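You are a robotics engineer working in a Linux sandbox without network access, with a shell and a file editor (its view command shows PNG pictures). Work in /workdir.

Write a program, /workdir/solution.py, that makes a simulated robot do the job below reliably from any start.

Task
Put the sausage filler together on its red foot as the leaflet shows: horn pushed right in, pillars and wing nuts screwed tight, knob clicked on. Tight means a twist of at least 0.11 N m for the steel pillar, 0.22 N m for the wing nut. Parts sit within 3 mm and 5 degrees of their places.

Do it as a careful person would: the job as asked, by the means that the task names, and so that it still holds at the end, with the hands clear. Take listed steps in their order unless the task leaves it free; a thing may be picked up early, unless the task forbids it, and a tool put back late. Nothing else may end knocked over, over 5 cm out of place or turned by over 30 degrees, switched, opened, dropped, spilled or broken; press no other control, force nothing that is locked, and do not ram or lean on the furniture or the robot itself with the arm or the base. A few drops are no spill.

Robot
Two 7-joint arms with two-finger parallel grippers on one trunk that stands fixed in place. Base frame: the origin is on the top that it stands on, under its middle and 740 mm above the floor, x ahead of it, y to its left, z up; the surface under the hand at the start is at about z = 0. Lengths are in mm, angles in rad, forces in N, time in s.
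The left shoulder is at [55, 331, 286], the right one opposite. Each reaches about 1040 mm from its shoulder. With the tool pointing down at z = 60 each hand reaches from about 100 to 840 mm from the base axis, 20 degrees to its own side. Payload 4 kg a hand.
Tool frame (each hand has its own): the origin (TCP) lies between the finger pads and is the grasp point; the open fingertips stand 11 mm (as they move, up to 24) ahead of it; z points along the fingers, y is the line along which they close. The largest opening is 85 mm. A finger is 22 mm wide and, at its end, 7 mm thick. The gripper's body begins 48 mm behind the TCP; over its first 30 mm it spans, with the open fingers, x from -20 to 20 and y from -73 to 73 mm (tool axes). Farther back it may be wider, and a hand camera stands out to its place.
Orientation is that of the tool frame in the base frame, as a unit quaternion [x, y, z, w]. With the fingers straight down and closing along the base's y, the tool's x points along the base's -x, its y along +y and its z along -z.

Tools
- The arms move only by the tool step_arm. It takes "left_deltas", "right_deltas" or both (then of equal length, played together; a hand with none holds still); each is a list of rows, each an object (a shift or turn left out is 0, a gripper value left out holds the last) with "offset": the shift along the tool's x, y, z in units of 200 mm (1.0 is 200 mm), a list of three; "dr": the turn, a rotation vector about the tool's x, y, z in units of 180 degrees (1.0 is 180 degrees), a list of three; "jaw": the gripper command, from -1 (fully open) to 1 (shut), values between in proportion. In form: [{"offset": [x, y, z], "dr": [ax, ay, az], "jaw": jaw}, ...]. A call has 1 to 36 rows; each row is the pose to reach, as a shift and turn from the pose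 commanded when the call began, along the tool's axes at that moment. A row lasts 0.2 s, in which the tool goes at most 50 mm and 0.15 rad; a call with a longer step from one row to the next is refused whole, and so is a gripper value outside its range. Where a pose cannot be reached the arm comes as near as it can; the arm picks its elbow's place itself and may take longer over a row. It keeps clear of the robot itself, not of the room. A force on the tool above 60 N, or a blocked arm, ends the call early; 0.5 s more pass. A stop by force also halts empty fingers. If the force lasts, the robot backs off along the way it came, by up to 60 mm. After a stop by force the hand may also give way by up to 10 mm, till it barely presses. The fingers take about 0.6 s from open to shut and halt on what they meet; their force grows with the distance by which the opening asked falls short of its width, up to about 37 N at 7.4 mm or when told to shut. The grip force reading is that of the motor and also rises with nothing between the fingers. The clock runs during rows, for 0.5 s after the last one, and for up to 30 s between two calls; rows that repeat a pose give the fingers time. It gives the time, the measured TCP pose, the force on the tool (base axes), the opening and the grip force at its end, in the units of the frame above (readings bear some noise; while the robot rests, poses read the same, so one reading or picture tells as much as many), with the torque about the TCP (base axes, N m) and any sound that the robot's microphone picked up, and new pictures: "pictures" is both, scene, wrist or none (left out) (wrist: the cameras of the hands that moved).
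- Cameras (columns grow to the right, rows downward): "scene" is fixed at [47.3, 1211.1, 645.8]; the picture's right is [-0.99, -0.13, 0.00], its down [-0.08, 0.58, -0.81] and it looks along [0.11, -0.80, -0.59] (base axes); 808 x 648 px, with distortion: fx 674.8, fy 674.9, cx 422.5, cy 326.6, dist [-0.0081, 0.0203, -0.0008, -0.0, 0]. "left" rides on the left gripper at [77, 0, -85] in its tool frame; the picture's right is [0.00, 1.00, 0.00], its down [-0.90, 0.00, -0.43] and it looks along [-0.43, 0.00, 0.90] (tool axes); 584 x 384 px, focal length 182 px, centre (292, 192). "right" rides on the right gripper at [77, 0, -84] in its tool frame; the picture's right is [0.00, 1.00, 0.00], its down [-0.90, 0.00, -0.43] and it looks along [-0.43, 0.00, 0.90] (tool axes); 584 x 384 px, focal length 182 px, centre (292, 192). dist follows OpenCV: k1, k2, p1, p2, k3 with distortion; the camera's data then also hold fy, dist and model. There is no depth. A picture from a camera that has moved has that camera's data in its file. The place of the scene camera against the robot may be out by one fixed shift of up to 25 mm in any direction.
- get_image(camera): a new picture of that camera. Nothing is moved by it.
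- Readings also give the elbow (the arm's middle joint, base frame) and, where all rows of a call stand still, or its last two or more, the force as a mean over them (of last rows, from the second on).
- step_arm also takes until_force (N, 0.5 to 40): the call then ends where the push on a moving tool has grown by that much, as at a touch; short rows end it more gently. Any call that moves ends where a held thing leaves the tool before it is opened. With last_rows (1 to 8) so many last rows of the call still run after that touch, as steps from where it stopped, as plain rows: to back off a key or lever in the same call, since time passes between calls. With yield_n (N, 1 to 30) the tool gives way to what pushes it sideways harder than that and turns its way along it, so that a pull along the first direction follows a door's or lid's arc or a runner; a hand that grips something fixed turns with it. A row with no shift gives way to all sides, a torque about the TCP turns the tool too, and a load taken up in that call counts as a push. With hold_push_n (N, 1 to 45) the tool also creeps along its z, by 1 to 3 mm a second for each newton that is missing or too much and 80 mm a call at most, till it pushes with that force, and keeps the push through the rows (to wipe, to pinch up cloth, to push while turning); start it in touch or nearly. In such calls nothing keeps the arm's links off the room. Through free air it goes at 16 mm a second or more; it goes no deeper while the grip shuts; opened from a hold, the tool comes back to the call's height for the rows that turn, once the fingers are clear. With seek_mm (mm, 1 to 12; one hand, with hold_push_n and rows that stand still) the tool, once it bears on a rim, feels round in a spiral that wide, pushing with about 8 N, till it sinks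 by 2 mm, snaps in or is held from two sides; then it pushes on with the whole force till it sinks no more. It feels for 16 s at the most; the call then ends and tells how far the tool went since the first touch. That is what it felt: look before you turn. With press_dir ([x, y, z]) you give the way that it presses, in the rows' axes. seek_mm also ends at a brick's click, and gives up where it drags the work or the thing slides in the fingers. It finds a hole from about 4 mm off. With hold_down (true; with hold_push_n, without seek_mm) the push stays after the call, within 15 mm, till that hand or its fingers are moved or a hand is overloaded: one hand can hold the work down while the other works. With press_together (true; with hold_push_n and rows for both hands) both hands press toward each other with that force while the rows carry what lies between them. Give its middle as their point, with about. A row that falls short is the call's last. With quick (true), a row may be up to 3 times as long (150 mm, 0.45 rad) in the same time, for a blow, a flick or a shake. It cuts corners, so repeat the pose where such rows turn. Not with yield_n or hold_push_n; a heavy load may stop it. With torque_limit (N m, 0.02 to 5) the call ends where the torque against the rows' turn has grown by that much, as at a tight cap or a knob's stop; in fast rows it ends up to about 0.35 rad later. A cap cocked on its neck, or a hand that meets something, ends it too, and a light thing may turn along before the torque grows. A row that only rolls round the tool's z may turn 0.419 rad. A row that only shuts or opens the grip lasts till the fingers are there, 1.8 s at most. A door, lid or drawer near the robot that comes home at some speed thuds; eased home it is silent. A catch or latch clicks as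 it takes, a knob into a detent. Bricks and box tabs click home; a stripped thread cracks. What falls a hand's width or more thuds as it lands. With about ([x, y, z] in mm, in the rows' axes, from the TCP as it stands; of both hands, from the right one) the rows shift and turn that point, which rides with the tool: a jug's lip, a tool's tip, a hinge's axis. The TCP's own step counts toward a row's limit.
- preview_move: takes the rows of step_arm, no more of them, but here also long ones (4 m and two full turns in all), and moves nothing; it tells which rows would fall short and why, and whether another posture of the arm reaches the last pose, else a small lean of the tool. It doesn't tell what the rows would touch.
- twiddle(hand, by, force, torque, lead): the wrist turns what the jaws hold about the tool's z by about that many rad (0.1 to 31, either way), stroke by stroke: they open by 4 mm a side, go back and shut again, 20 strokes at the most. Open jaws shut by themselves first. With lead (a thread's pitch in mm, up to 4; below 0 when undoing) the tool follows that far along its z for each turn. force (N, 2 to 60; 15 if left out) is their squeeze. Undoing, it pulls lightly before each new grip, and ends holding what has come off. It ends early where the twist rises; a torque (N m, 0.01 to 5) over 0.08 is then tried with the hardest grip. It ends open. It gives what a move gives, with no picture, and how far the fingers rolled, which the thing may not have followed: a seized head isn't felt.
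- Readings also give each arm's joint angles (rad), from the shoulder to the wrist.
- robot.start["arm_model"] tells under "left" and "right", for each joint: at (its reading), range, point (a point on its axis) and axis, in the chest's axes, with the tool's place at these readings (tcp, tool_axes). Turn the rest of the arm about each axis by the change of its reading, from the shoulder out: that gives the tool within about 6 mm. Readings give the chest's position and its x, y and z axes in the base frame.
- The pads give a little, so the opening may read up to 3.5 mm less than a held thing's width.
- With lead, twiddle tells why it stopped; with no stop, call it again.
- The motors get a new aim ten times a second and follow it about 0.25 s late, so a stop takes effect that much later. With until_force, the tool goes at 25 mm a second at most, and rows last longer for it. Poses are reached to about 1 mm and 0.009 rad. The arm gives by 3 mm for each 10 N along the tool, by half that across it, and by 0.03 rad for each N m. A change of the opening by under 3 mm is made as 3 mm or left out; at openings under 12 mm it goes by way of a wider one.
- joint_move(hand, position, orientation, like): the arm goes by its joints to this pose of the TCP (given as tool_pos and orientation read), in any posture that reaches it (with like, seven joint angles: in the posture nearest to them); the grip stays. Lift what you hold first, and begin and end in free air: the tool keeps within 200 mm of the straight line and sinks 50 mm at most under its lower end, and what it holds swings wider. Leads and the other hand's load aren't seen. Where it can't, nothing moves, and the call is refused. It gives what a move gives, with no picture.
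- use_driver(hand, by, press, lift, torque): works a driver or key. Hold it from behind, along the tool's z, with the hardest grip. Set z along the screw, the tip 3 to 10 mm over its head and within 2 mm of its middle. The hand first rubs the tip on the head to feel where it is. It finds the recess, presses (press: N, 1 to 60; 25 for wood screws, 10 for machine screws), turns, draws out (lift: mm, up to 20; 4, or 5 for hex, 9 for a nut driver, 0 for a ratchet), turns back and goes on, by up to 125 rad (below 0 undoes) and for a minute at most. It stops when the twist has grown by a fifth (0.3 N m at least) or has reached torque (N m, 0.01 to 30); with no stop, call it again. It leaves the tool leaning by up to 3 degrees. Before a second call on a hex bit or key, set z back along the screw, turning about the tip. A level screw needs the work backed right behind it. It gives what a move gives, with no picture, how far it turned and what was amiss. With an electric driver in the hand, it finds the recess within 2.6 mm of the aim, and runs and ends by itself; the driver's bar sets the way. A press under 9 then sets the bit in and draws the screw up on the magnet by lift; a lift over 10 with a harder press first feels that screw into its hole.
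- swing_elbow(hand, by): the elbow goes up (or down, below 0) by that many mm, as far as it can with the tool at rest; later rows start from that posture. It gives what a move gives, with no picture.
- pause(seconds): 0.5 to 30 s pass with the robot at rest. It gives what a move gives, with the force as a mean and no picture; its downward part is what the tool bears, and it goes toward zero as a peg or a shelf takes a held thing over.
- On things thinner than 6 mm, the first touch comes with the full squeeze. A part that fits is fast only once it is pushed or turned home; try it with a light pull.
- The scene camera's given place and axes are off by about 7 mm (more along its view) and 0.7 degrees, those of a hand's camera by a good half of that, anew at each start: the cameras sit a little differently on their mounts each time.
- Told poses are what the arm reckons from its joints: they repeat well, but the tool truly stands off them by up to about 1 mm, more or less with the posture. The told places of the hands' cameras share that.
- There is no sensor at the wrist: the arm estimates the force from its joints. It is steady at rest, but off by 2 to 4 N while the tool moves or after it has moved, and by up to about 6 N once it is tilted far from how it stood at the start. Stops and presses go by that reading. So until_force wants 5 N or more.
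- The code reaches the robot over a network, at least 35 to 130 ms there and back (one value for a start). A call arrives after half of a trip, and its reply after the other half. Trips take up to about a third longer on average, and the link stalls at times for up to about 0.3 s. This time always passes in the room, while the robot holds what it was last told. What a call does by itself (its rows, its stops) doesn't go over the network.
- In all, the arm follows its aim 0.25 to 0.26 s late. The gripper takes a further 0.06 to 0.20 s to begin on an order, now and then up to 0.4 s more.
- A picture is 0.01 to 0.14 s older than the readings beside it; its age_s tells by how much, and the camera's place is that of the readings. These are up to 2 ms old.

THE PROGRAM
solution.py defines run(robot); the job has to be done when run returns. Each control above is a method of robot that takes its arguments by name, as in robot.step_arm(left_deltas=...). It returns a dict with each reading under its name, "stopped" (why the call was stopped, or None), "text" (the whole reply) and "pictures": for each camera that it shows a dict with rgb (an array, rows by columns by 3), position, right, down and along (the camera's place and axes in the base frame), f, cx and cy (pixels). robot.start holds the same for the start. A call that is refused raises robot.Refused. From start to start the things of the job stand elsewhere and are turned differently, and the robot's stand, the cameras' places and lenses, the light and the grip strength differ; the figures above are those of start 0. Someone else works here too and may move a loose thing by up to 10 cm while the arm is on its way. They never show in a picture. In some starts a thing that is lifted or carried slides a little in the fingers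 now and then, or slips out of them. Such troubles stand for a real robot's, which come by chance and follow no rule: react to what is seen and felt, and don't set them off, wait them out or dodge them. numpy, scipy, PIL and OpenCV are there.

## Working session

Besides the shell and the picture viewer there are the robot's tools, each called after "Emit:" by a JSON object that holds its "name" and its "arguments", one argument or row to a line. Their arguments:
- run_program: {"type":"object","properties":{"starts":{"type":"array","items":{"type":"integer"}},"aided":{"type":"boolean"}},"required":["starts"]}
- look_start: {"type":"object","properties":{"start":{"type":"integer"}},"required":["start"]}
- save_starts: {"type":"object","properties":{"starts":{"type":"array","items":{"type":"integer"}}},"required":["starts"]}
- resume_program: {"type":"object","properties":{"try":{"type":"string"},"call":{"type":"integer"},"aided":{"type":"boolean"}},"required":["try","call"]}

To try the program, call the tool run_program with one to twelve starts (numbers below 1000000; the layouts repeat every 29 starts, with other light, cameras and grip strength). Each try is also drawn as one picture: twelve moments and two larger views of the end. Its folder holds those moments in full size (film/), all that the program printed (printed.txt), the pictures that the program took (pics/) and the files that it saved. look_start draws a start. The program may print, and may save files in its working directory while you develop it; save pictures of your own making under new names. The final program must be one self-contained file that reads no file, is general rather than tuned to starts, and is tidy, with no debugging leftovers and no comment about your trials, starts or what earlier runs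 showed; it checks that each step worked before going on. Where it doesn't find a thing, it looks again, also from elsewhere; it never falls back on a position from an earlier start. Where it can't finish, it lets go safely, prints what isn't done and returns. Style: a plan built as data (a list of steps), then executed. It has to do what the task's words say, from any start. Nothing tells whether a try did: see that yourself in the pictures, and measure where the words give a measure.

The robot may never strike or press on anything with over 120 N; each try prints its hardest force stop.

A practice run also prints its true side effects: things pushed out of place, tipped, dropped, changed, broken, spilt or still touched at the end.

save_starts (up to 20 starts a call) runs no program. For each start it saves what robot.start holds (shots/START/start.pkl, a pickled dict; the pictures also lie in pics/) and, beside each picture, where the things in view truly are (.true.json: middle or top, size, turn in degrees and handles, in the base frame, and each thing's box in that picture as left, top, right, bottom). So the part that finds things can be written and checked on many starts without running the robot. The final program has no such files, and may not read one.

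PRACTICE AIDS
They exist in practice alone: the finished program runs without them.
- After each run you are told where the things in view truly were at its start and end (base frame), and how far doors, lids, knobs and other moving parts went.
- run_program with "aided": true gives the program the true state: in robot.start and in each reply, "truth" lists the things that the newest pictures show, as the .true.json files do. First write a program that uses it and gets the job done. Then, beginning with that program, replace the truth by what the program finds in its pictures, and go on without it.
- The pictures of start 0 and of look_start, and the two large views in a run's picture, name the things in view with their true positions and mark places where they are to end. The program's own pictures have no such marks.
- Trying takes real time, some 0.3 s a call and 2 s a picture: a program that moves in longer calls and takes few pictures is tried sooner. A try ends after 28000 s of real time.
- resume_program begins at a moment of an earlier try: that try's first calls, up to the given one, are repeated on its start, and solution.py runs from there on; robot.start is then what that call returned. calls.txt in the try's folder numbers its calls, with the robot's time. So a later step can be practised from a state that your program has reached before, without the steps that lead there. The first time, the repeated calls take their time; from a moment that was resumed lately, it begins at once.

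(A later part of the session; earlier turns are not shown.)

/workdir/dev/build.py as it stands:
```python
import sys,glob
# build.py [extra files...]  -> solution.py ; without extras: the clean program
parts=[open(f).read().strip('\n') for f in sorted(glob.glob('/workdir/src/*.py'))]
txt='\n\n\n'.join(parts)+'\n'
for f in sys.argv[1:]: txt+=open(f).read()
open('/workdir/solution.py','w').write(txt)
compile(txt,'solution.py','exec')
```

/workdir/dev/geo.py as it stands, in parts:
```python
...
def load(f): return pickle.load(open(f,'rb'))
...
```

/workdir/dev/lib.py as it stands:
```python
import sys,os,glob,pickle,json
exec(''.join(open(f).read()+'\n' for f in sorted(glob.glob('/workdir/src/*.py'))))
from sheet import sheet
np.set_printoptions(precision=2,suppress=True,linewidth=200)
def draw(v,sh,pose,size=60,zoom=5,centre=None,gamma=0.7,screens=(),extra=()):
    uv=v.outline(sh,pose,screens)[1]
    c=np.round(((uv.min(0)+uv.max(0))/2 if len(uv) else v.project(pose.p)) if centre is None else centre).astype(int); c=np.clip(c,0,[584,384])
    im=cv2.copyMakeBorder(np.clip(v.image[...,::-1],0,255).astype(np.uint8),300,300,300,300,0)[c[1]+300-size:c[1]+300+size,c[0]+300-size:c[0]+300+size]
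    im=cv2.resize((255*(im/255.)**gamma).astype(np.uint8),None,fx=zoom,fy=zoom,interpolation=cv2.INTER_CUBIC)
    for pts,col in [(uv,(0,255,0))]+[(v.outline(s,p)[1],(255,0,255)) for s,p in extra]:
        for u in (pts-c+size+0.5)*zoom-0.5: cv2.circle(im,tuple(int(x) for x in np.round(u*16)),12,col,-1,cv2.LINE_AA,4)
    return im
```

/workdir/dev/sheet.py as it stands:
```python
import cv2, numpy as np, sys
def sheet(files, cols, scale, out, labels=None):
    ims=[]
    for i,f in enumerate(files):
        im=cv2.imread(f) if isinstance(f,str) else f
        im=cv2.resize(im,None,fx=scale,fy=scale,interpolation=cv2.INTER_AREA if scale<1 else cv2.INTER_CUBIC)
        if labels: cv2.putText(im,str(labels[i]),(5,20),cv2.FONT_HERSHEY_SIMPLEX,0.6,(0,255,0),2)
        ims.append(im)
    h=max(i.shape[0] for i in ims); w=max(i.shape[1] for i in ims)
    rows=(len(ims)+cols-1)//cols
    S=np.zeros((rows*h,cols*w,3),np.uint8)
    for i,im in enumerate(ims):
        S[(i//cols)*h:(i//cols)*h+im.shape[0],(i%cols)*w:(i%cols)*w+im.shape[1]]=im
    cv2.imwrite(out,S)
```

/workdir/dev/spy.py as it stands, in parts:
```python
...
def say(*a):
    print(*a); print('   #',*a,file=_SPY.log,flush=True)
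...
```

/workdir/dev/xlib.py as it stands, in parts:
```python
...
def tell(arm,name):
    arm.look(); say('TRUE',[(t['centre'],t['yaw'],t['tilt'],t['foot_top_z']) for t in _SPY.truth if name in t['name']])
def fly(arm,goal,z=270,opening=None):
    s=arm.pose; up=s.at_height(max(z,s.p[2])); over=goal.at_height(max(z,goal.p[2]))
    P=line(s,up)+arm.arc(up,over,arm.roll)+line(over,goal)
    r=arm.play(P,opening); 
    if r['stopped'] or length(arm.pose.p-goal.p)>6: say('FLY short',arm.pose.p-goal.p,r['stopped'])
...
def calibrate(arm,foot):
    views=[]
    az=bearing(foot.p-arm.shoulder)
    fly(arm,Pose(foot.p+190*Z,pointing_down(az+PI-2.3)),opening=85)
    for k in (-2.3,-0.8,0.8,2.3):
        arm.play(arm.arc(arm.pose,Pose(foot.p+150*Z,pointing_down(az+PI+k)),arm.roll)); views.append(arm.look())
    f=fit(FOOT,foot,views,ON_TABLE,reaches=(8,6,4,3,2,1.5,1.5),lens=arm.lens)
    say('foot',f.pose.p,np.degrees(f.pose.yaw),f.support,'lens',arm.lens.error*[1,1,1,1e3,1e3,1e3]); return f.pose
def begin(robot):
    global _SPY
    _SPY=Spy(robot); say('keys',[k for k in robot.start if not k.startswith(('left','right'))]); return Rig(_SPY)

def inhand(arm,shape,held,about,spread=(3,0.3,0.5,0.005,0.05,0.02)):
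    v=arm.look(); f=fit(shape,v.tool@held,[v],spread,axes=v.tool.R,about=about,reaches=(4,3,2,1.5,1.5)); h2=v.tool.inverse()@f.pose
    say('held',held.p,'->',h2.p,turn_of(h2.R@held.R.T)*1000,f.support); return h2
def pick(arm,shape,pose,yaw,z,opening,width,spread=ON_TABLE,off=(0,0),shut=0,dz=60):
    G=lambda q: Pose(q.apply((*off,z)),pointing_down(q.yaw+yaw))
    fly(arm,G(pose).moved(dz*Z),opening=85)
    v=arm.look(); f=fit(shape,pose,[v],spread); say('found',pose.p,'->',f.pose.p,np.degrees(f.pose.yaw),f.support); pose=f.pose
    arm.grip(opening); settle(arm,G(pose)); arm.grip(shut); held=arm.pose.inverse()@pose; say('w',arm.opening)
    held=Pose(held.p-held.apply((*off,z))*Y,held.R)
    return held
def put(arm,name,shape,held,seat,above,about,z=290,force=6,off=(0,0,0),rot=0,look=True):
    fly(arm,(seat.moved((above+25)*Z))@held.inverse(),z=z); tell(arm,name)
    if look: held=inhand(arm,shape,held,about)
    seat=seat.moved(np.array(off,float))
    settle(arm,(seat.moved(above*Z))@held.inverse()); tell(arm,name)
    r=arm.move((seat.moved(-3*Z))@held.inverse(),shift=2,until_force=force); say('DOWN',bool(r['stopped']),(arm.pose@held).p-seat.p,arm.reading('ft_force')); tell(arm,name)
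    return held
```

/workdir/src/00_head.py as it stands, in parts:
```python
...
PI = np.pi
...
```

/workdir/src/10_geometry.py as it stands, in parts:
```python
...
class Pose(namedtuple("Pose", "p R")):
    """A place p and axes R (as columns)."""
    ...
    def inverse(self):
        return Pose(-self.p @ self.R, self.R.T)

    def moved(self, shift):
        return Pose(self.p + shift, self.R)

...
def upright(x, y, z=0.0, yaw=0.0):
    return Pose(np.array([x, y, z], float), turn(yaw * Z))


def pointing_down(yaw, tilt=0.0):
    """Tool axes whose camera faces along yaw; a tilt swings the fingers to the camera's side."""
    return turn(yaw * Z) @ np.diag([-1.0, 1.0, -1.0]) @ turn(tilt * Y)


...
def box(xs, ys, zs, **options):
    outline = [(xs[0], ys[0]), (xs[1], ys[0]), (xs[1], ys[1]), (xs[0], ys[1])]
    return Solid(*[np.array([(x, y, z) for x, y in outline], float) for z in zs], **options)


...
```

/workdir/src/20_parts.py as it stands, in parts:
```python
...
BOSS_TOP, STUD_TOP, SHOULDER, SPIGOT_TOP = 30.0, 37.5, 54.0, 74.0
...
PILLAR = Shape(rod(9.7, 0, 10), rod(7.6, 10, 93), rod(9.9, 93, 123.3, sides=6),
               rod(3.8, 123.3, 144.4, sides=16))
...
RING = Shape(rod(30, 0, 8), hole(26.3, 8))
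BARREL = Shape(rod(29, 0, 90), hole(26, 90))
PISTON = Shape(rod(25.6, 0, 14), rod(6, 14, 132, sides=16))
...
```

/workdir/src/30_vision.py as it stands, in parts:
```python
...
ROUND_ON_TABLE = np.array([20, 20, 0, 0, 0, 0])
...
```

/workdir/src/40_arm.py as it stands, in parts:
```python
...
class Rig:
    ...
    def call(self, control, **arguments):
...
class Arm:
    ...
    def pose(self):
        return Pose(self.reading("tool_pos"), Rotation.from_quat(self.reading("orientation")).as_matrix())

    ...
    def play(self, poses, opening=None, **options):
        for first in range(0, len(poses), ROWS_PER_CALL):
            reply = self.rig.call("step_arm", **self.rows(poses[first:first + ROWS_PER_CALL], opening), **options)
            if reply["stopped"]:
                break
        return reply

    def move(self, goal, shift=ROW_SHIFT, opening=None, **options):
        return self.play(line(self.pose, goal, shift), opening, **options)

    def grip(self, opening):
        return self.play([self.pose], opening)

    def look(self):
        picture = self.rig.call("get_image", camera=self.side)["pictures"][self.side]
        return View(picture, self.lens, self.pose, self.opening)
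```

```bash
cd /workdir && grep -v "^[a-z]" runs/015_start6/spy.txt | cut -c1-400
```

```text
   # keys ['stopped', 'text', 't', 'chest position', 'chest axes', 'truth', 'pictures', 'arm_model']
1 4.8 step_arm {'right_deltas': 19} p=[249.6, -599.6, 420.3] F=[-0.2, 0.2, -0.9] T=[0.12, 0.13, 0.08] w=85.1 g=0.0 q7=3.07 
2 7.0 step_arm {'left_deltas': 8} p=[308.7, 69.7, 190.2] F=[-0.9, -0.7, 0.4] T=[0.08, -0.16, 0.08] w=85.1 g=0.1 q7=1.944 
3 7.8 step_arm {'left_deltas': 1} p=[310.6, 69.5, 149.5] F=[0.0, -1.0, 0.1] T=[0.18, -0.18, 0.11] w=85.1 g=0.0 q7=1.874 
4 None get_image {'camera': 'left'}   taken
5 10.8 step_arm {'left_deltas': 12} p=[310.7, 70.1, 150.6] F=[-0.2, -1.3, 1.1] T=[0.12, -0.01, -0.07] w=85.1 g=0.1 q7=0.621 
6 None get_image {'camera': 'left'}   taken
7 13.9 step_arm {'left_deltas': 12} p=[310.0, 69.4, 149.9] F=[-0.9, -2.8, -0.1] T=[0.31, -0.2, -0.02] w=85.1 g=0.0 q7=-0.796 
8 None get_image {'camera': 'left'}   taken
9 17.0 step_arm {'left_deltas': 12} p=[310.0, 69.9, 149.8] F=[-0.5, -1.3, 0.9] T=[0.14, -0.17, 0.03] w=85.1 g=0.1 q7=-2.122 
10 None get_image {'camera': 'left'}   taken
   # foot [310.52  69.93   0.  ] 0.2559685672208981 0.7085258458112038 lens [ 1.5   0.62  3.08  1.43 -3.69 -2.41]
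11 25.2 step_arm {'left_deltas': 36} p=[351.2, 210.2, 270.0] F=[-0.1, -1.3, 0.7] T=[0.06, -0.28, -0.01] w=85.1 g=0.2 q7=2.567 
12 26.6 step_arm {'left_deltas': 4} p=[352.5, 220.2, 195.0] F=[-1.6, -0.4, 0.3] T=[0.03, -0.28, -0.05] w=85.1 g=0.0 q7=2.868 
13 None get_image {'camera': 'left'}   taken
   # found [352. 219.  16.] -> [352.1 219.   16. ] -5.811455327942278 0.5148408685801297
14 28.1 step_arm {'left_deltas': 1} p=[352.4, 220.4, 194.3] F=[-1.8, -0.4, 0.2] T=[0.03, -0.29, -0.05] w=39.5 g=0.0 q7=2.868 
15 29.2 step_arm {'left_deltas': 2} p=[352.1, 218.3, 132.3] F=[-1.0, -1.5, 0.5] T=[0.1, -0.33, 0.01] w=39.5 g=0.1 q7=2.892 
16 30.0 step_arm {'left_deltas': 1} p=[351.7, 218.9, 127.8] F=[-1.6, -2.3, 0.0] T=[0.24, -0.38, 0.01] w=39.5 g=0.0 q7=2.894 
17 30.8 step_arm {'left_deltas': 1} p=[352.8, 218.8, 124.3] F=[-1.7, -1.7, 0.6] T=[0.09, -0.36, 0.01] w=39.5 g=0.1 q7=2.916 
   # settle err [ 0.7 -0.2  0.3] [-8.09 -1.59  1.41]
18 32.0 step_arm {'left_deltas': 1} p=[352.8, 219.0, 124.3] F=[-1.4, -0.7, 0.8] T=[0.13, -0.39, 0.0] w=16.8 g=39.8 q7=2.913 
   # w 16.8
19 34.2 step_arm {'left_deltas': 13} p=[335.9, 62.1, 289.4] F=[1.3, -1.8, 1.0] T=[0.21, 0.13, 0.01] w=0.0 g=31.9 q7=2.353 heard: thud | stopped in row 9 (left hand): the held thing left the tool; the commanded pose is now the measured one
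   # FLY short [ 24.4   54.16 114.1 ] stopped in row 9 (left hand): the held thing left the tool; the commanded pose is now the measured one
20 None get_image {'camera': 'left'}   taken
   # TRUE [([373.0, 118.0, 82.0], -92.0, 14, [10.0, 155.0]), ([410.0, 215.0, 88.0], -94.0, 0, [16.0, 161.0])]
21 None get_image {'camera': 'left'}   taken
   # held [  0.95   0.64 108.3 ] -> [  0.96   0.48 108.29] [ 0.93 -0.33 -0.29] 0.16317668637741434
22 36.0 step_arm {'left_deltas': 4} p=[313.3, 6.2, 158.0] F=[-0.9, -2.4, -0.1] T=[0.29, -0.13, 0.03] w=0.0 g=32.3 q7=2.122 
23 36.8 step_arm {'left_deltas': 1} p=[313.5, 6.3, 155.0] F=[-2.4, -2.3, 0.7] T=[0.24, -0.34, 0.13] w=0.0 g=32.4 q7=2.133 
24 37.5 step_arm {'left_deltas': 1} p=[314.2, 6.9, 149.2] F=[-0.2, -2.1, -0.9] T=[0.17, -0.06, 0.13] w=0.0 g=32.6 q7=2.122 
   # settle err [ 0.65  0.4  -1.09] [ 0.96 -2.02 -1.58]
25 None get_image {'camera': 'left'}   taken
   # TRUE [([430.0, 122.0, 9.0], -88.0, 90, [-5.0, 23.0]), ([410.0, 215.0, 88.0], -94.0, 0, [16.0, 161.0])]
26 39.6 step_arm {'left_deltas': 7, 'until_force': 6} p=[312.9, 6.5, 135.7] F=[-1.4, -1.4, -0.3] T=[0.16, -0.38, 0.02] w=0.0 g=32.2 q7=2.11 
   # DOWN False [-0.43  0.11 -2.59] [-1.4 -1.4 -0.3]
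27 None get_image {'camera': 'left'}   taken
   # TRUE [([430.0, 122.0, 9.0], -88.0, 90, [-5.0, 23.0]), ([410.0, 215.0, 88.0], -94.0, 0, [16.0, 161.0])]
28 61.3 step_arm {'left_deltas': 2, 'hold_push_n': 8, 'seek_mm': 4} p=[315.1, 1.6, 61.8] F=[1.2, 0.7, 8.8] T=[0.37, -0.07, 0.03] w=0.0 g=32.0 q7=2.037 the left tool went since the first touch: [1.9, -4.6, 0.0]
   # t: 61.3
29 None get_image {'camera': 'left'}   taken
   # TRUE [([430.0, 122.0, 9.0], -88.0, 90, [-5.0, 23.0]), ([410.0, 215.0, 88.0], -94.0, 0, [16.0, 161.0])]
   # [315.     1.86 -46.49]
30 63.4 twiddle {'hand': 'left', 'by': 28, 'force': 20, 'torque': 0.16, 'lead': 1.25} p=[314.4, 2.4, 61.8] F=[-0.5, -2.4, 0.3] T=[0.29, -0.11, 0.05] w=0.0 g=31.9 q7=2.04 fingers rolled: 0.0 | strokes: 0 | stopped: the jaws are shut, and hold nothing
31 None get_image {'camera': 'left'}   taken
   # TRUE [([430.0, 122.0, 9.0], -88.0, 90, [-5.0, 23.0]), ([410.0, 215.0, 88.0], -94.0, 0, [16.0, 161.0])]
32 64.7 step_arm {'left_deltas': 1} p=[314.4, 2.5, 61.7] F=[-0.7, -1.9, -0.4] T=[0.17, -0.13, 0.07] w=40.0 g=0.0 q7=2.04 
33 66.0 step_arm {'left_deltas': 3} p=[313.9, 2.1, 181.9] F=[0.2, -1.6, -0.5] T=[0.01, -0.13, 0.02] w=40.0 g=0.1 q7=2.094 
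34 68.6 step_arm {'left_deltas': 10} p=[411.3, 216.2, 193.2] F=[-1.0, -1.5, 0.5] T=[0.23, -0.21, -0.01] w=85.1 g=0.1 q7=2.843 
35 None get_image {'camera': 'left'}   taken
   # found [411. 215.  16.] -> [411.12 214.98  16.  ] -4.018993727370795 0.5047809641113793
36 69.9 step_arm {'left_deltas': 1} p=[411.1, 215.9, 193.4] F=[-0.9, -1.5, 0.4] T=[0.25, -0.2, -0.02] w=40.3 g=0.1 q7=2.841 
37 70.9 step_arm {'left_deltas': 2} p=[410.6, 213.8, 131.7] F=[-0.3, -1.3, 1.0] T=[0.18, -0.37, 0.02] w=40.3 g=0.2 q7=2.824 
38 71.7 step_arm {'left_deltas': 1} p=[411.4, 215.5, 128.6] F=[0.9, -1.6, 0.5] T=[0.16, -0.2, -0.02] w=40.3 g=0.1 q7=2.827 
39 72.5 step_arm {'left_deltas': 1} p=[411.4, 215.9, 123.8] F=[-0.4, -1.5, -1.5] T=[0.12, -0.24, 0.0] w=40.3 g=0.1 q7=2.834 
   # settle err [ 0.28  0.92 -0.2 ] [-2.07 -1.93 -3.9 ]
40 73.7 step_arm {'left_deltas': 1} p=[411.4, 215.9, 123.7] F=[-0.9, -1.2, -1.3] T=[0.12, -0.34, 0.0] w=16.8 g=39.4 q7=2.833 
   # w 16.8
41 76.6 step_arm {'left_deltas': 11} p=[309.7, 131.3, 174.3] F=[-0.2, -0.4, -2.1] T=[0.12, 0.0, 0.13] w=16.8 g=39.7 q7=2.386 
42 None get_image {'camera': 'left'}   taken
   # TRUE [([430.0, 122.0, 9.0], -88.0, 90, [-5.0, 23.0]), ([309.0, 131.0, 139.0], -90.0, 0, [67.0, 211.0])]
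43 None get_image {'camera': 'left'}   taken
   # held [  0.22   0.22 107.7 ] -> [  0.19  -0.39 107.64] [ 3.76 -3.34 -8.64] 0.513455518417169
44 77.6 step_arm {'left_deltas': 1} p=[311.0, 132.2, 157.5] F=[0.0, -1.3, -3.3] T=[0.17, -0.07, 0.14] w=16.8 g=40.0 q7=2.388 
45 78.5 step_arm {'left_deltas': 1} p=[310.9, 132.5, 153.9] F=[0.6, -0.4, -1.2] T=[0.13, 0.12, 0.06] w=16.8 g=39.5 q7=2.374 
46 79.2 step_arm {'left_deltas': 1} p=[310.3, 131.5, 149.4] F=[-0.8, -2.0, -0.1] T=[0.36, -0.2, 0.0] w=16.8 g=40.0 q7=2.374 
   # settle err [-0.49 -0.63 -0.24] [-1.74  2.74  6.08]
47 None get_image {'camera': 'left'}   taken
   # TRUE [([430.0, 122.0, 9.0], -88.0, 90, [-5.0, 23.0]), ([310.0, 132.0, 114.0], -90.0, 0, [42.0, 186.0])]
48 81.2 step_arm {'left_deltas': 8, 'until_force': 6} p=[310.7, 131.9, 141.5] F=[0.0, -1.0, -4.0] T=[0.09, -0.07, -0.06] w=16.8 g=39.8 q7=2.372 stopped in row 6 (left hand): the force on the tool changed by as much as was asked; the commanded pose now lies on the row's line, as far along as the tool got
   # DOWN True [-0.17 -0.42  3.86] [ 0. -1. -4.]
49 None get_image {'camera': 'left'}   taken
   # TRUE [([430.0, 122.0, 9.0], -88.0, 90, [-5.0, 23.0]), ([310.0, 132.0, 106.0], -90.0, 0, [34.0, 178.0])]
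50 87.6 step_arm {'left_deltas': 2, 'hold_push_n': 8, 'seek_mm': 4} p=[310.7, 131.8, 141.5] F=[0.2, 0.3, -3.7] T=[0.0, -0.14, -0.08] w=16.8 g=39.9 q7=2.363 the left tool went since the first touch: [-0.1, 0.0, 0.0] | stopped in row 2 (left hand): it sank and bears again, or is held from two sides; the commanded pose is now the measured one
   # t: 87.6
51 None get_image {'camera': 'left'}   taken
   # TRUE [([430.0, 122.0, 9.0], -88.0, 90, [-5.0, 23.0]), ([310.0, 132.0, 106.0], -90.0, 0, [34.0, 178.0])]
   # [310.08 131.41  33.86]
52 148.5 twiddle {'hand': 'left', 'by': 28, 'force': 20, 'torque': 0.16, 'lead': 1.25} p=[309.9, 131.4, 137.5] F=[-1.2, -1.7, 0.4] T=[0.25, -0.18, -0.07] w=25.5 g=0.1 q7=3.06 fingers rolled: 14.312 | strokes: 6
53 None get_image {'camera': 'left'}   taken
   # TRUE [([430.0, 122.0, 9.0], -88.0, 90, [-5.0, 23.0]), ([310.0, 132.0, 103.0], 169.0, 0, [31.0, 176.0])]
54 149.6 step_arm {'left_deltas': 1} p=[309.9, 131.4, 137.5] F=[-1.0, -1.5, 0.5] T=[0.23, -0.15, -0.05] w=39.5 g=0.0 q7=3.06 
55 150.8 step_arm {'left_deltas': 3} p=[309.9, 131.5, 257.4] F=[-1.0, -1.3, -0.8] T=[0.22, -0.21, -0.02] w=39.5 g=0.0 q7=3.061 
56 154.2 step_arm {'left_deltas': 14} p=[350.5, -173.7, 79.8] F=[-0.3, -1.1, 0.7] T=[0.2, -0.17, -0.04] w=85.1 g=0.2 q7=2.122 
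57 None get_image {'camera': 'left'}   taken
   # found [ 350. -174.    0.] -> [ 349.78 -174.06    0.  ] -0.0 0.6985087303388722
58 155.5 step_arm {'left_deltas': 1} p=[350.5, -173.3, 79.6] F=[-0.4, -0.9, 0.3] T=[0.17, -0.2, -0.03] w=75.3 g=0.0 q7=2.122 
59 156.4 step_arm {'left_deltas': 2} p=[349.1, -174.6, 29.5] F=[-0.6, -2.8, 0.7] T=[0.62, -0.23, -0.07] w=75.3 g=0.1 q7=2.107 
60 157.2 step_arm {'left_deltas': 1} p=[350.2, -173.7, 23.8] F=[-0.5, -2.5, 0.4] T=[0.46, -0.21, 0.02] w=75.3 g=0.0 q7=2.089 
61 158.0 step_arm {'left_deltas': 1} p=[349.7, -173.5, 21.5] F=[-0.5, -2.1, 1.2] T=[0.44, -0.26, -0.06] w=75.3 g=0.1 q7=2.08 
   # settle err [-0.08  0.56  0.72] [-8.2   0.86  4.  ]
62 159.0 step_arm {'left_deltas': 1} p=[349.6, -173.5, 21.4] F=[-0.9, -2.4, 0.5] T=[0.45, -0.34, -0.09] w=64.1 g=0.0 q7=2.089 
   # w 64.1
63 160.3 step_arm {'left_deltas': 1} p=[349.5, -173.5, 21.4] F=[-0.9, -2.4, 0.7] T=[0.47, -0.34, -0.08] w=61.3 g=0.1 q7=2.089 
64 161.2 step_arm {'left_deltas': 2} p=[349.5, -173.6, 21.4] F=[-0.9, -2.5, 0.5] T=[0.47, -0.33, -0.08] w=61.3 g=0.0 q7=2.089 
   # 61 61.3 0.0
65 None get_image {'camera': 'left'}   taken
   # {'name': 'orange seal ring', 'centre': [350.0, -174.0, 4.0], 'size': [60.0, 60.0, 8.0], 'yaw': -66.0, 'tilt': 0, 'foot_top_z': [0.0, 8.0]}
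66 162.6 step_arm {'left_deltas': 1} p=[349.5, -173.5, 21.3] F=[-1.0, -2.5, 0.7] T=[0.46, -0.33, -0.09] w=58.0 g=0.3 q7=2.089 
67 163.6 step_arm {'left_deltas': 2} p=[349.6, -173.5, 21.3] F=[-1.0, -2.1, 0.6] T=[0.44, -0.35, -0.07] w=58.0 g=0.1 q7=2.089 
   # 58 58.0 0.1
68 None get_image {'camera': 'left'}   taken
   # {'name': 'orange seal ring', 'centre': [350.0, -174.0, 4.0], 'size': [60.0, 60.0, 8.0], 'yaw': -66.0, 'tilt': 0, 'foot_top_z': [0.0, 8.0]}
69 164.7 step_arm {'left_deltas': 1} p=[349.5, -173.5, 21.3] F=[-0.8, -2.5, 0.6] T=[0.47, -0.3, -0.08] w=56.0 g=0.1 q7=2.089 
70 165.7 step_arm {'left_deltas': 2} p=[349.5, -173.5, 21.3] F=[-1.0, -2.5, 0.5] T=[0.49, -0.35, -0.09] w=56.0 g=1.3 q7=2.089 
   # 55 56.0 1.3
71 None get_image {'camera': 'left'}   taken
   # {'name': 'orange seal ring', 'centre': [350.0, -174.0, 4.0], 'size': [60.0, 60.0, 8.0], 'yaw': -66.0, 'tilt': 0, 'foot_top_z': [0.0, 8.0]}
72 166.8 step_arm {'left_deltas': 1} p=[349.5, -173.6, 21.5] F=[-0.6, -2.5, 0.3] T=[0.45, -0.3, -0.08] w=53.2 g=1.0 q7=2.089 
73 167.7 step_arm {'left_deltas': 2} p=[349.5, -173.4, 21.2] F=[-0.6, -2.2, -0.1] T=[0.43, -0.3, -0.08] w=53.2 g=1.3 q7=2.089 
   # 52 53.2 1.3
74 None get_image {'camera': 'left'}   taken
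   # {'name': 'orange seal ring', 'centre': [350.0, -174.0, 4.0], 'size': [60.0, 60.0, 8.0], 'yaw': -66.0, 'tilt': 0, 'foot_top_z': [0.0, 8.0]}
75 168.8 step_arm {'left_deltas': 1} p=[349.5, -174.1, 51.6] F=[-0.1, -2.2, -1.1] T=[0.4, -0.13, -0.1] w=52.4 g=0.0 q7=2.107 
76 None get_image {'camera': 'left'}   taken
   # TRUE [([350.0, -175.0, 7.0], -66.0, 7, [-1.0, 16.0])]
77 172.8 step_arm {'left_deltas': 16} p=[308.3, 70.0, 125.1] F=[-1.0, -2.4, 0.4] T=[0.34, -0.2, 0.04] w=52.4 g=0.1 q7=1.972 
78 None get_image {'camera': 'left'}   taken
   # TRUE [([351.0, -175.0, 4.0], -66.0, 0, [0.0, 8.0])]
79 None get_image {'camera': 'left'}   taken
   # held [-0.4   0.14 21.4 ] -> [-1.63  0.36 21.4 ] [ 0.18  0.75 -0.21] 0.17696573630565668
80 173.8 step_arm {'left_deltas': 1} p=[309.8, 71.0, 107.0] F=[-0.3, -0.7, 0.7] T=[0.01, -0.15, 0.11] w=52.4 g=0.1 q7=1.943 
81 174.6 step_arm {'left_deltas': 1} p=[308.6, 70.6, 103.5] F=[-0.5, -1.7, -0.8] T=[0.18, -0.14, 0.05] w=52.4 g=0.0 q7=1.948 
82 175.3 step_arm {'left_deltas': 1} p=[309.2, 71.0, 98.8] F=[-0.6, -2.3, 0.3] T=[0.29, -0.22, -0.04] w=52.4 g=0.0 q7=1.944 
   # settle err [ 0.15  0.1  -0.6 ] [ 1.04  2.57 -3.58]
83 None get_image {'camera': 'left'}   taken
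   # TRUE [([351.0, -175.0, 4.0], -66.0, 0, [0.0, 8.0])]
84 179.1 step_arm {'left_deltas': 14, 'until_force': 6} p=[309.1, 70.9, 75.7] F=[-1.7, -1.3, 0.5] T=[0.29, -0.22, 0.1] w=52.4 g=0.1 q7=1.89 stopped in row 14 (left hand): the force on the tool changed by as much as was asked; the commanded pose now lies on the row's line, as far along as the tool got
   # DOWN True [ 0.15 -0.07  0.31] [-1.7 -1.3  0.5]
85 None get_image {'camera': 'left'}   taken
   # TRUE [([351.0, -175.0, 4.0], -66.0, 0, [0.0, 8.0])]
86 180.4 step_arm {'left_deltas': 1} p=[309.1, 70.9, 75.6] F=[-1.5, -1.5, -0.5] T=[0.27, -0.24, 0.07] w=70.3 g=0.0 q7=1.89 
87 None get_image {'camera': 'left'}   taken
   # TRUE [([351.0, -175.0, 4.0], -66.0, 0, [0.0, 8.0])]
88 181.8 step_arm {'left_deltas': 4} p=[309.2, 71.0, 215.8] F=[-1.0, -1.2, -1.0] T=[0.14, -0.26, 0.07] w=70.3 g=0.0 q7=2.103 
89 None get_image {'camera': 'left'}   taken
   # TRUE [([351.0, -175.0, 4.0], -66.0, 0, [0.0, 8.0])]
```

View /workdir/runs/015_start6/film.png

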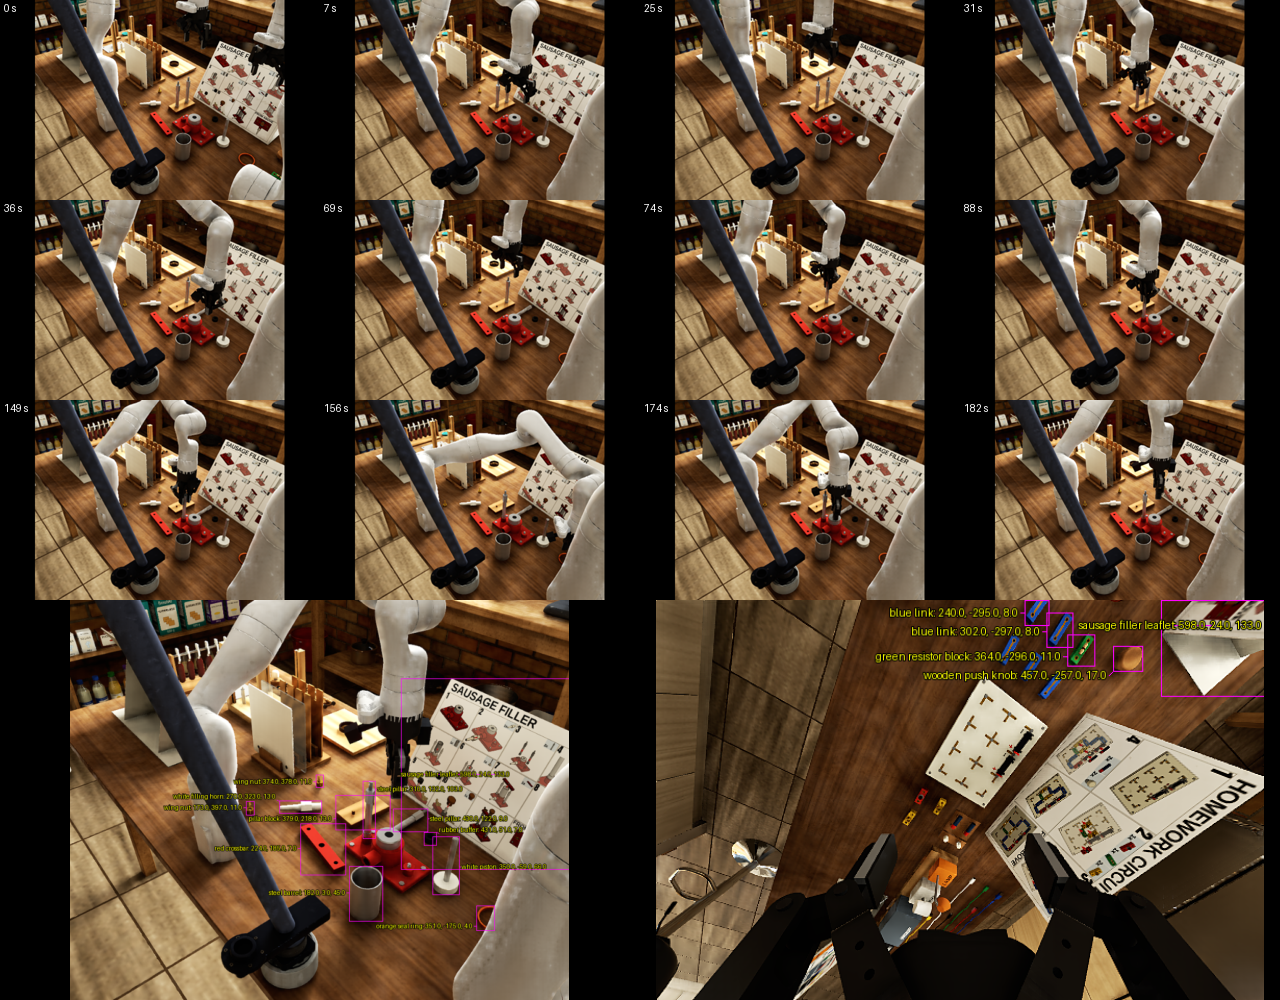

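```bash
cd /workdir/dev && cat >> lib.py <<'E'
def run_dir(n): return glob.glob(f'/workdir/runs/{n:03d}_*')[0]
def reply(n,k): return pickle.load(open(f'{run_dir(n)}/r{k:04d}.pkl','rb'))
def crop(n,k,box=(192,100,392,280),zoom=3,gamma=0.7):
    p=list(reply(n,k)['pictures'].values())[0]; im=p['rgb'][box[1]:box[3],box[0]:box[2],::-1]
    im=cv2.resize((255*(im/255.)**gamma).astype(np.uint8),None,fx=zoom,fy=zoom,interpolation=cv2.INTER_CUBIC)
    cv2.putText(im,str(k),(5,20),0,0.6,(0,255,0),2); return im
E
python3 -c "
from lib import *
sheet([crop(15,k,(192,160,392,300),2.2) for k in (65,68,71,74,76,57)],3,1,'out/a.png')"
```

```text
(no output)
```

View /workdir/dev/out/a.png

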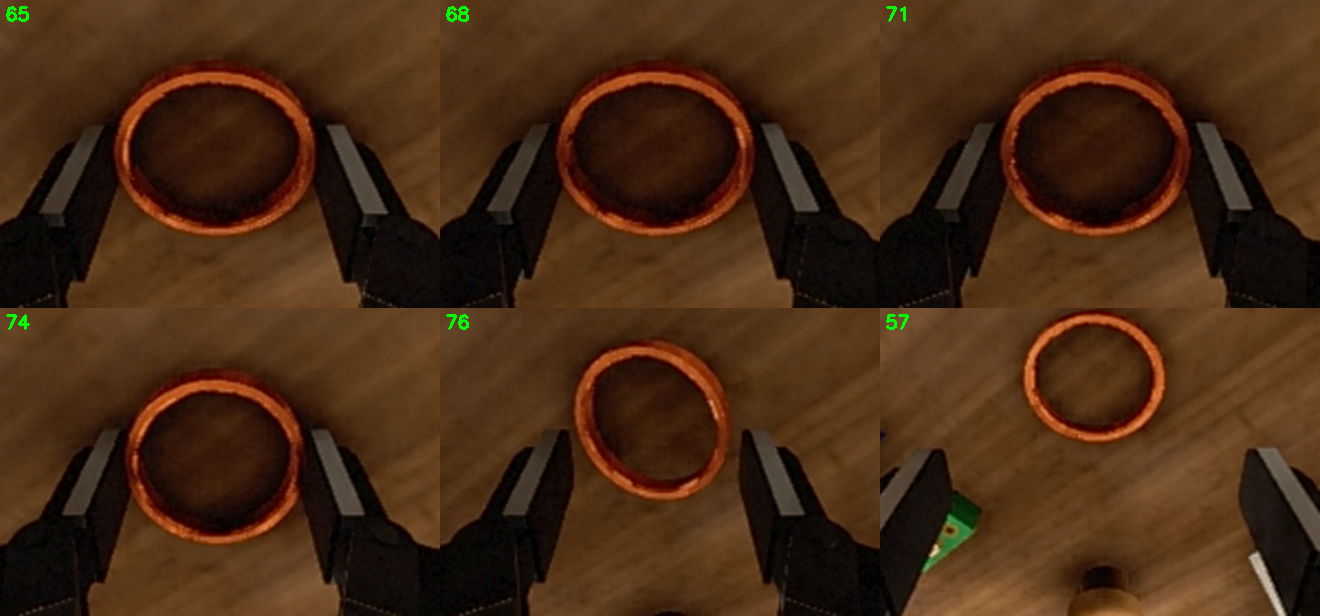

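```bash
cd /workdir
cat > dev/x1.py <<'E'
def screw(arm,torque):
    for _ in range(4):
        r=arm.rig.call('twiddle',hand=arm.side,by=28,force=20,torque=torque,lead=1.25)
        if r['stopped'] or 'stopped:' in r['text']: break
def run(robot):
    rig=begin(robot); L,R=rig.arms; arm=L
    fly(R,Pose(np.array([250,-600,420.]),pointing_down(-1)),z=420)
    foot=calibrate(arm,upright(310,69.7))
    for k,(xy,side,off) in enumerate((((352,219),-1,(2,-1.5,0)),((411,215),1,(0,0,0)))):
        held=pick(arm,PILLAR,upright(*xy,16,-0.07),0,108,40,17,dz=70)
        held=put(arm,'steel pillar',PILLAR,held,foot@upright(0,side*62,BOSS_TOP),12,(0,0,108),off=off)
        if (arm.pose@held).p[2]>35.5:
            r=arm.play([arm.pose]*2,hold_push_n=8,seek_mm=4); tell(arm,'steel pillar'); say((arm.pose@held).p)
        screw(arm,0.16); tell(arm,'steel pillar')
        arm.grip(40); arm.move(arm.pose.moved(120*Z))
    ring=upright(350,-174)
    held=pick(arm,RING,ring,0,24+3.5,24,4,spread=ROUND_ON_TABLE,off=(0,28.2),shut=0); held=arm.pose.inverse()@ring
    tell(arm,'ring'); arm.move(arm.pose.moved(40*Z)); tell(arm,'ring'); arm.play([arm.pose]*5); tell(arm,'ring')
E
python3 dev/build.py dev/spy.py dev/xlib.py dev/x1.py
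```

```text
(no output)
```

Emit:
{"name": "run_program", "arguments": {
  "starts": [35],
  "aided": true
}}

```text
start 35: the program ran to its end; ended at 273 s after 67 calls; force stops 0; side effects: wj seal is still touched; picture: runs/016_start35/film.png
truly, at the start (base frame, mm): orange seal ring middle [350.0, -174.0, 4.0], turned -66.0 degrees; steel barrel middle [182.0, 3.0, 45.0], turned -58.0 degrees; white piston middle [350.0, -59.0, 66.0], turned -83.0 degrees; red crossbar middle [224.0, 185.0, 7.0], turned 80.0 degrees; rubber buffer middle [431.0, 51.0, 7.0], turned -4.0 degrees; white filling horn middle [270.0, 323.0, 13.0], turned -125.0 degrees; steel pillar middle [352.0, 219.0, 88.0], turned -94.0 degrees; steel pillar middle [411.0, 215.0, 88.0], turned -94.0 degrees; wing nut middle [173.0, 397.0, 11.0], turned 56.0 degrees; wing nut middle [374.0, 378.0, 11.0], turned 58.0 degrees; wooden push knob middle [457.0, -257.0, 17.0], turned 73.0 degrees; pillar block middle [381.0, 217.0, 13.0], turned -4.0 degrees; sausage filler leaflet middle [575.0, 25.0, 133.0], turned -90.0 degrees; green resistor block middle [364.0, -296.0, 11.0], turned -87.0 degrees; clear front panel middle [372.0, 525.0, 112.0], turned 90.0 degrees; notched end panel middle [412.0, 525.0, 112.0], turned 90.0 degrees
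truly, at the end (base frame, mm): orange seal ring middle [350.0, -174.0, 44.0], turned -67.0 degrees; steel barrel middle [182.0, 3.0, 45.0], turned -58.0 degrees; white piston middle [350.0, -59.0, 66.0], turned -83.0 degrees; red crossbar middle [224.0, 185.0, 7.0], turned 80.0 degrees; rubber buffer middle [431.0, 51.0, 7.0], turned -4.0 degrees; white filling horn middle [270.0, 323.0, 13.0], turned -125.0 degrees; steel pillar middle [310.0, 8.0, 103.0], turned -85.0 degrees; steel pillar middle [310.0, 132.0, 102.0], turned -86.0 degrees; wing nut middle [173.0, 397.0, 11.0], turned 56.0 degrees; wing nut middle [374.0, 378.0, 11.0], turned 58.0 degrees; wooden push knob middle [457.0, -257.0, 17.0], turned 73.0 degrees; green resistor block middle [364.0, -296.0, 11.0], turned -87.0 degrees; blue link middle [302.0, -297.0, 8.0], turned -87.0 degrees; blue link middle [240.0, -295.0, 8.0], turned -94.0 degrees; blue link middle [357.0, -380.0, 8.0], turned -94.0 degrees; blue link middle [295.0, -377.0, 8.0], turned -89.0 degrees
keys ['stopped', 'text', 't', 'chest position', 'chest axes', 'truth', 'pictures', 'arm_model']
foot [311.02  70.21   0.  ] -0.3743749180330911 0.6825709241845436 lens [-5.69  0.97 -2.19  6.73 -5.38 -0.95]
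found [352. 219.  16.] -> [352.04 219.7   16.  ] -5.459797245238721 0.4285364429364486
settle err [0.16 0.6  0.5 ] [-3.8   4.19 -0.73]
w 16.8
TRUE [([310.0, 7.0, 139.0], -89.0, 0, [66.0, 211.0]), ([411.0, 215.0, 88.0], -94.0, 0, [16.0, 161.0])]
held [ -0.31   0.45 108.6 ] -> [  1.58   0.21 108.57] [ 0.72 13.69 -7.49] 0.47420097380559756
settle err [-1.02  0.33 -0.78] [ 3.53  1.86 -1.25]
TRUE [([312.0, 7.0, 113.0], -90.0, 1, [41.0, 186.0]), ([411.0, 215.0, 88.0], -94.0, 0, [16.0, 161.0])]
DOWN True [-0.63 -0.2   8.12] [ 1.4  0.1 -1.9]
TRUE [([312.0, 6.0, 110.0], -90.0, 1, [38.0, 183.0]), ([411.0, 215.0, 88.0], -94.0, 0, [16.0, 161.0])]
TRUE [([310.0, 8.0, 106.0], -91.0, 0, [34.0, 178.0]), ([411.0, 215.0, 88.0], -94.0, 0, [16.0, 161.0])]
[309.2    8.75  33.94]
TRUE [([310.0, 8.0, 103.0], -85.0, 0, [30.0, 175.0]), ([411.0, 215.0, 88.0], -94.0, 0, [16.0, 161.0])]
found [411. 215.  16.] -> [411.5  216.06  16.  ] -3.06594267447975 0.3778987167619339
settle err [ 0.6   0.34 -0.2 ] [4.05 1.89 1.52]
w 16.8
TRUE [([310.0, 8.0, 103.0], -85.0, 0, [30.0, 175.0]), ([311.0, 133.0, 139.0], -91.0, 0, [67.0, 212.0])]
held [  0.47  -0.21 107.9 ] -> [  0.13  -0.54 107.89] [ 2.46 -3.74  0.97] 0.4286402432270794
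settle err [-0.28 -0.47  0.41] [-2.41  4.23  0.06]
TRUE [([310.0, 8.0, 103.0], -85.0, 0, [30.0, 175.0]), ([311.0, 132.0, 114.0], -91.0, 0, [42.0, 187.0])]
DOWN True [-0.82 -0.42  4.11] [ 2.5  2.  -1.7]
TRUE [([310.0, 8.0, 103.0], -85.0, 0, [30.0, 175.0]), ([310.0, 132.0, 106.0], -91.0, 0, [34.0, 178.0])]
TRUE [([310.0, 8.0, 103.0], -85.0, 0, [30.0, 175.0]), ([310.0, 132.0, 102.0], -86.0, 0, [30.0, 175.0])]
found [ 350. -174.    0.] -> [ 350.94 -173.78    0.  ] -0.0 0.6850881507562386
settle err [-0.54 -0.62  0.  ] [-4.  2.  2.]
w 5.3
TRUE [([350.0, -174.0, 4.0], -67.0, 1, [0.0, 9.0])]
TRUE [([350.0, -174.0, 44.0], -67.0, 1, [40.0, 48.0])]
TRUE [([350.0, -174.0, 44.0], -67.0, 1, [40.0, 48.0])]
```

```bash
cd /workdir && grep -E "twiddle|seek" runs/016_start35/spy.txt | cut -c1-400; tail -12 runs/016_start35/spy.txt | cut -c1-200; cd dev; python3 -c "
from lib import *
sheet([crop(16,k,(192,130,392,290),2.2) for k in (63,65,67)],3,1,'out/a.png')"; tail -3 ../runs/016_start35/calls.txt
```

```text
28 48.1 step_arm {'left_deltas': 2, 'hold_push_n': 8, 'seek_mm': 4} p=[311.0, 8.3, 142.5] F=[0.4, 0.1, -1.1] T=[-0.09, -0.1, 0.14] w=16.8 g=36.6 q7=2.196 the left tool went since the first touch: [-2.3, 2.2, -4.1] | stopped in row 2 (left hand): it sank and bears again, or is held from two sides; the commanded pose is now the measured one
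30 108.0 twiddle {'hand': 'left', 'by': 28, 'force': 20, 'torque': 0.16, 'lead': 1.25} p=[310.4, 8.0, 139.0] F=[0.4, 0.1, 1.2] T=[0.12, -0.12, -0.2] w=26.0 g=0.0 q7=3.004 fingers rolled: 14.137 | strokes: 6
31 144.3 twiddle {'hand': 'left', 'by': 28, 'force': 20, 'torque': 0.16, 'lead': 1.25} p=[310.6, 8.0, 137.4] F=[-0.5, 1.8, 1.2] T=[-0.2, 0.06, -0.23] w=26.0 g=0.0 q7=0.766 fingers rolled: 4.276 | strokes: 4 | stopped: the twist at the wrist rose to the torque asked for
51 222.7 twiddle {'hand': 'left', 'by': 28, 'force': 20, 'torque': 0.16, 'lead': 1.25} p=[310.2, 131.7, 138.9] F=[0.5, -0.2, 0.8] T=[0.2, 0.04, -0.07] w=26.0 g=0.1 q7=3.06 fingers rolled: 14.312 | strokes: 6
52 258.8 twiddle {'hand': 'left', 'by': 28, 'force': 20, 'torque': 0.16, 'lead': 1.25} p=[310.2, 131.7, 138.4] F=[-0.6, 0.9, 1.1] T=[-0.26, -0.24, -0.22] w=26.0 g=0.1 q7=0.833 fingers rolled: 4.276 | strokes: 4 | stopped: the twist at the wrist rose to the torque asked for
61 268.4 step_arm {'left_deltas': 1} p=[350.4, -146.2, 27.5] F=[-0.1, 2.0, 0.6] T=[-0.38, 0.02, -0.16] w=24.4 g=0.1 q7=1.497 
   # settle err [-0.54 -0.62  0.  ] [-4.  2.  2.]
62 269.5 step_arm {'left_deltas': 1} p=[350.4, -146.1, 27.6] F=[0.1, 2.2, 1.0] T=[-0.41, 0.02, -0.17] w=5.3 g=34.9 q7=1.497 
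   # w 5.3
63 None get_image {'camera': 'left'}   taken
   # TRUE [([350.0, -174.0, 4.0], -67.0, 1, [0.0, 9.0])]
64 271.1 step_arm {'left_deltas': 1} p=[350.4, -146.5, 67.3] F=[1.0, 1.5, 1.4] T=[-0.19, -0.09, -0.16] w=5.3 g=34.7 q7=1.529 
65 None get_image {'camera': 'left'}   taken
   # TRUE [([350.0, -174.0, 44.0], -67.0, 1, [40.0, 48.0])]
66 272.7 step_arm {'left_deltas': 5} p=[350.5, -146.4, 67.4] F=[1.3, 1.3, 1.2] T=[-0.16, -0.04, -0.17] w=5.3 g=34.6 q7=1.529 
67 None get_image {'camera': 'left'}   taken
   # TRUE [([350.0, -174.0, 44.0], -67.0, 1, [40.0, 48.0])]
65 271.1 s get_image
66 272.7 s step_arm
67 272.8 s get_image
```

View /workdir/dev/out/a.png

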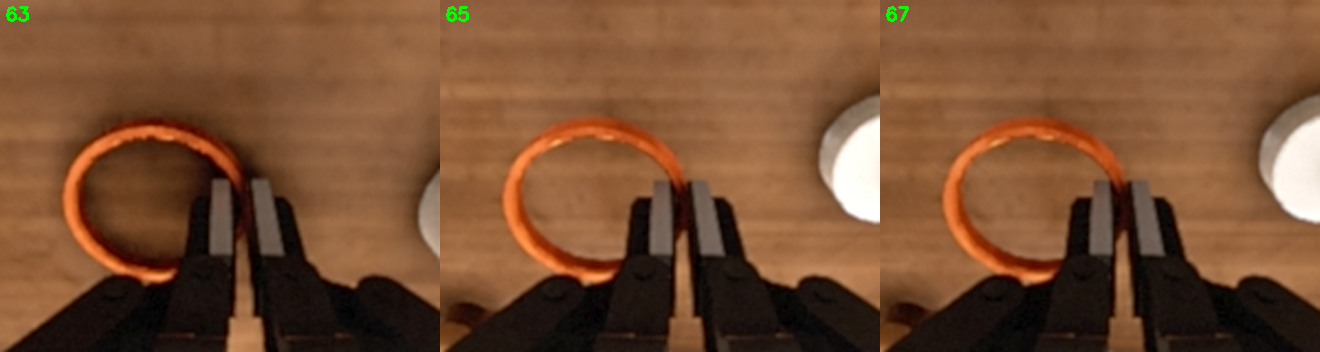

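```bash
cd /workdir
cat >> dev/xlib.py <<'E'
def screw(arm,torque,force=20):
    for _ in range(4):
        r=arm.rig.call('twiddle',hand=arm.side,by=28,force=force,torque=torque,lead=1.25)
        if r['stopped'] or 'stopped:' in r['text']: break
def resume35(robot):
    rig=begin(robot); L,R=rig.arms; L.look(); L.lens.error=np.array([-5.69,0.97,-2.19,6.73e-3,-5.38e-3,-0.95e-3])
    return rig,L,upright(310.3,69.9,0,-0.003)
E
cat > dev/x1.py <<'E'
def run(robot):
    rig,arm,foot=resume35(robot)
    held=arm.pose.inverse()@upright(350,-174,40)
    held=inhand(arm,RING,held,(0,0,4),spread=(2,2,1,0.03,0.03,0))
    held=put(arm,'ring',RING,held,foot@upright(0,0,SHOULDER+16,PI/2),8,(0,0,4),look=False)
    arm.grip(14); tell(arm,'ring'); arm.move(arm.pose.moved(140*Z)); tell(arm,'ring')
    held=pick(arm,BARREL,upright(182,3),PI/2,82,76,58,spread=ROUND_ON_TABLE)
    held=put(arm,'barrel',BARREL,held,foot@upright(0,0,62),18,(0,0,82),force=10); tell(arm,'ring')
    arm.grip(70); tell(arm,'barrel'); arm.move(arm.pose.moved(140*Z)); tell(arm,'barrel')
    held=pick(arm,PISTON,upright(350,-59),PI/2,120,40,12,spread=ROUND_ON_TABLE,dz=80)
    held=put(arm,'piston',PISTON,held,foot@upright(0,0,74),84,(0,0,120),z=330)
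    arm.grip(40); tell(arm,'piston'); arm.move(arm.pose.moved(100*Z)); tell(arm,'piston')
E
python3 dev/build.py dev/spy.py dev/xlib.py dev/x1.py
```

```text
(no output)
```

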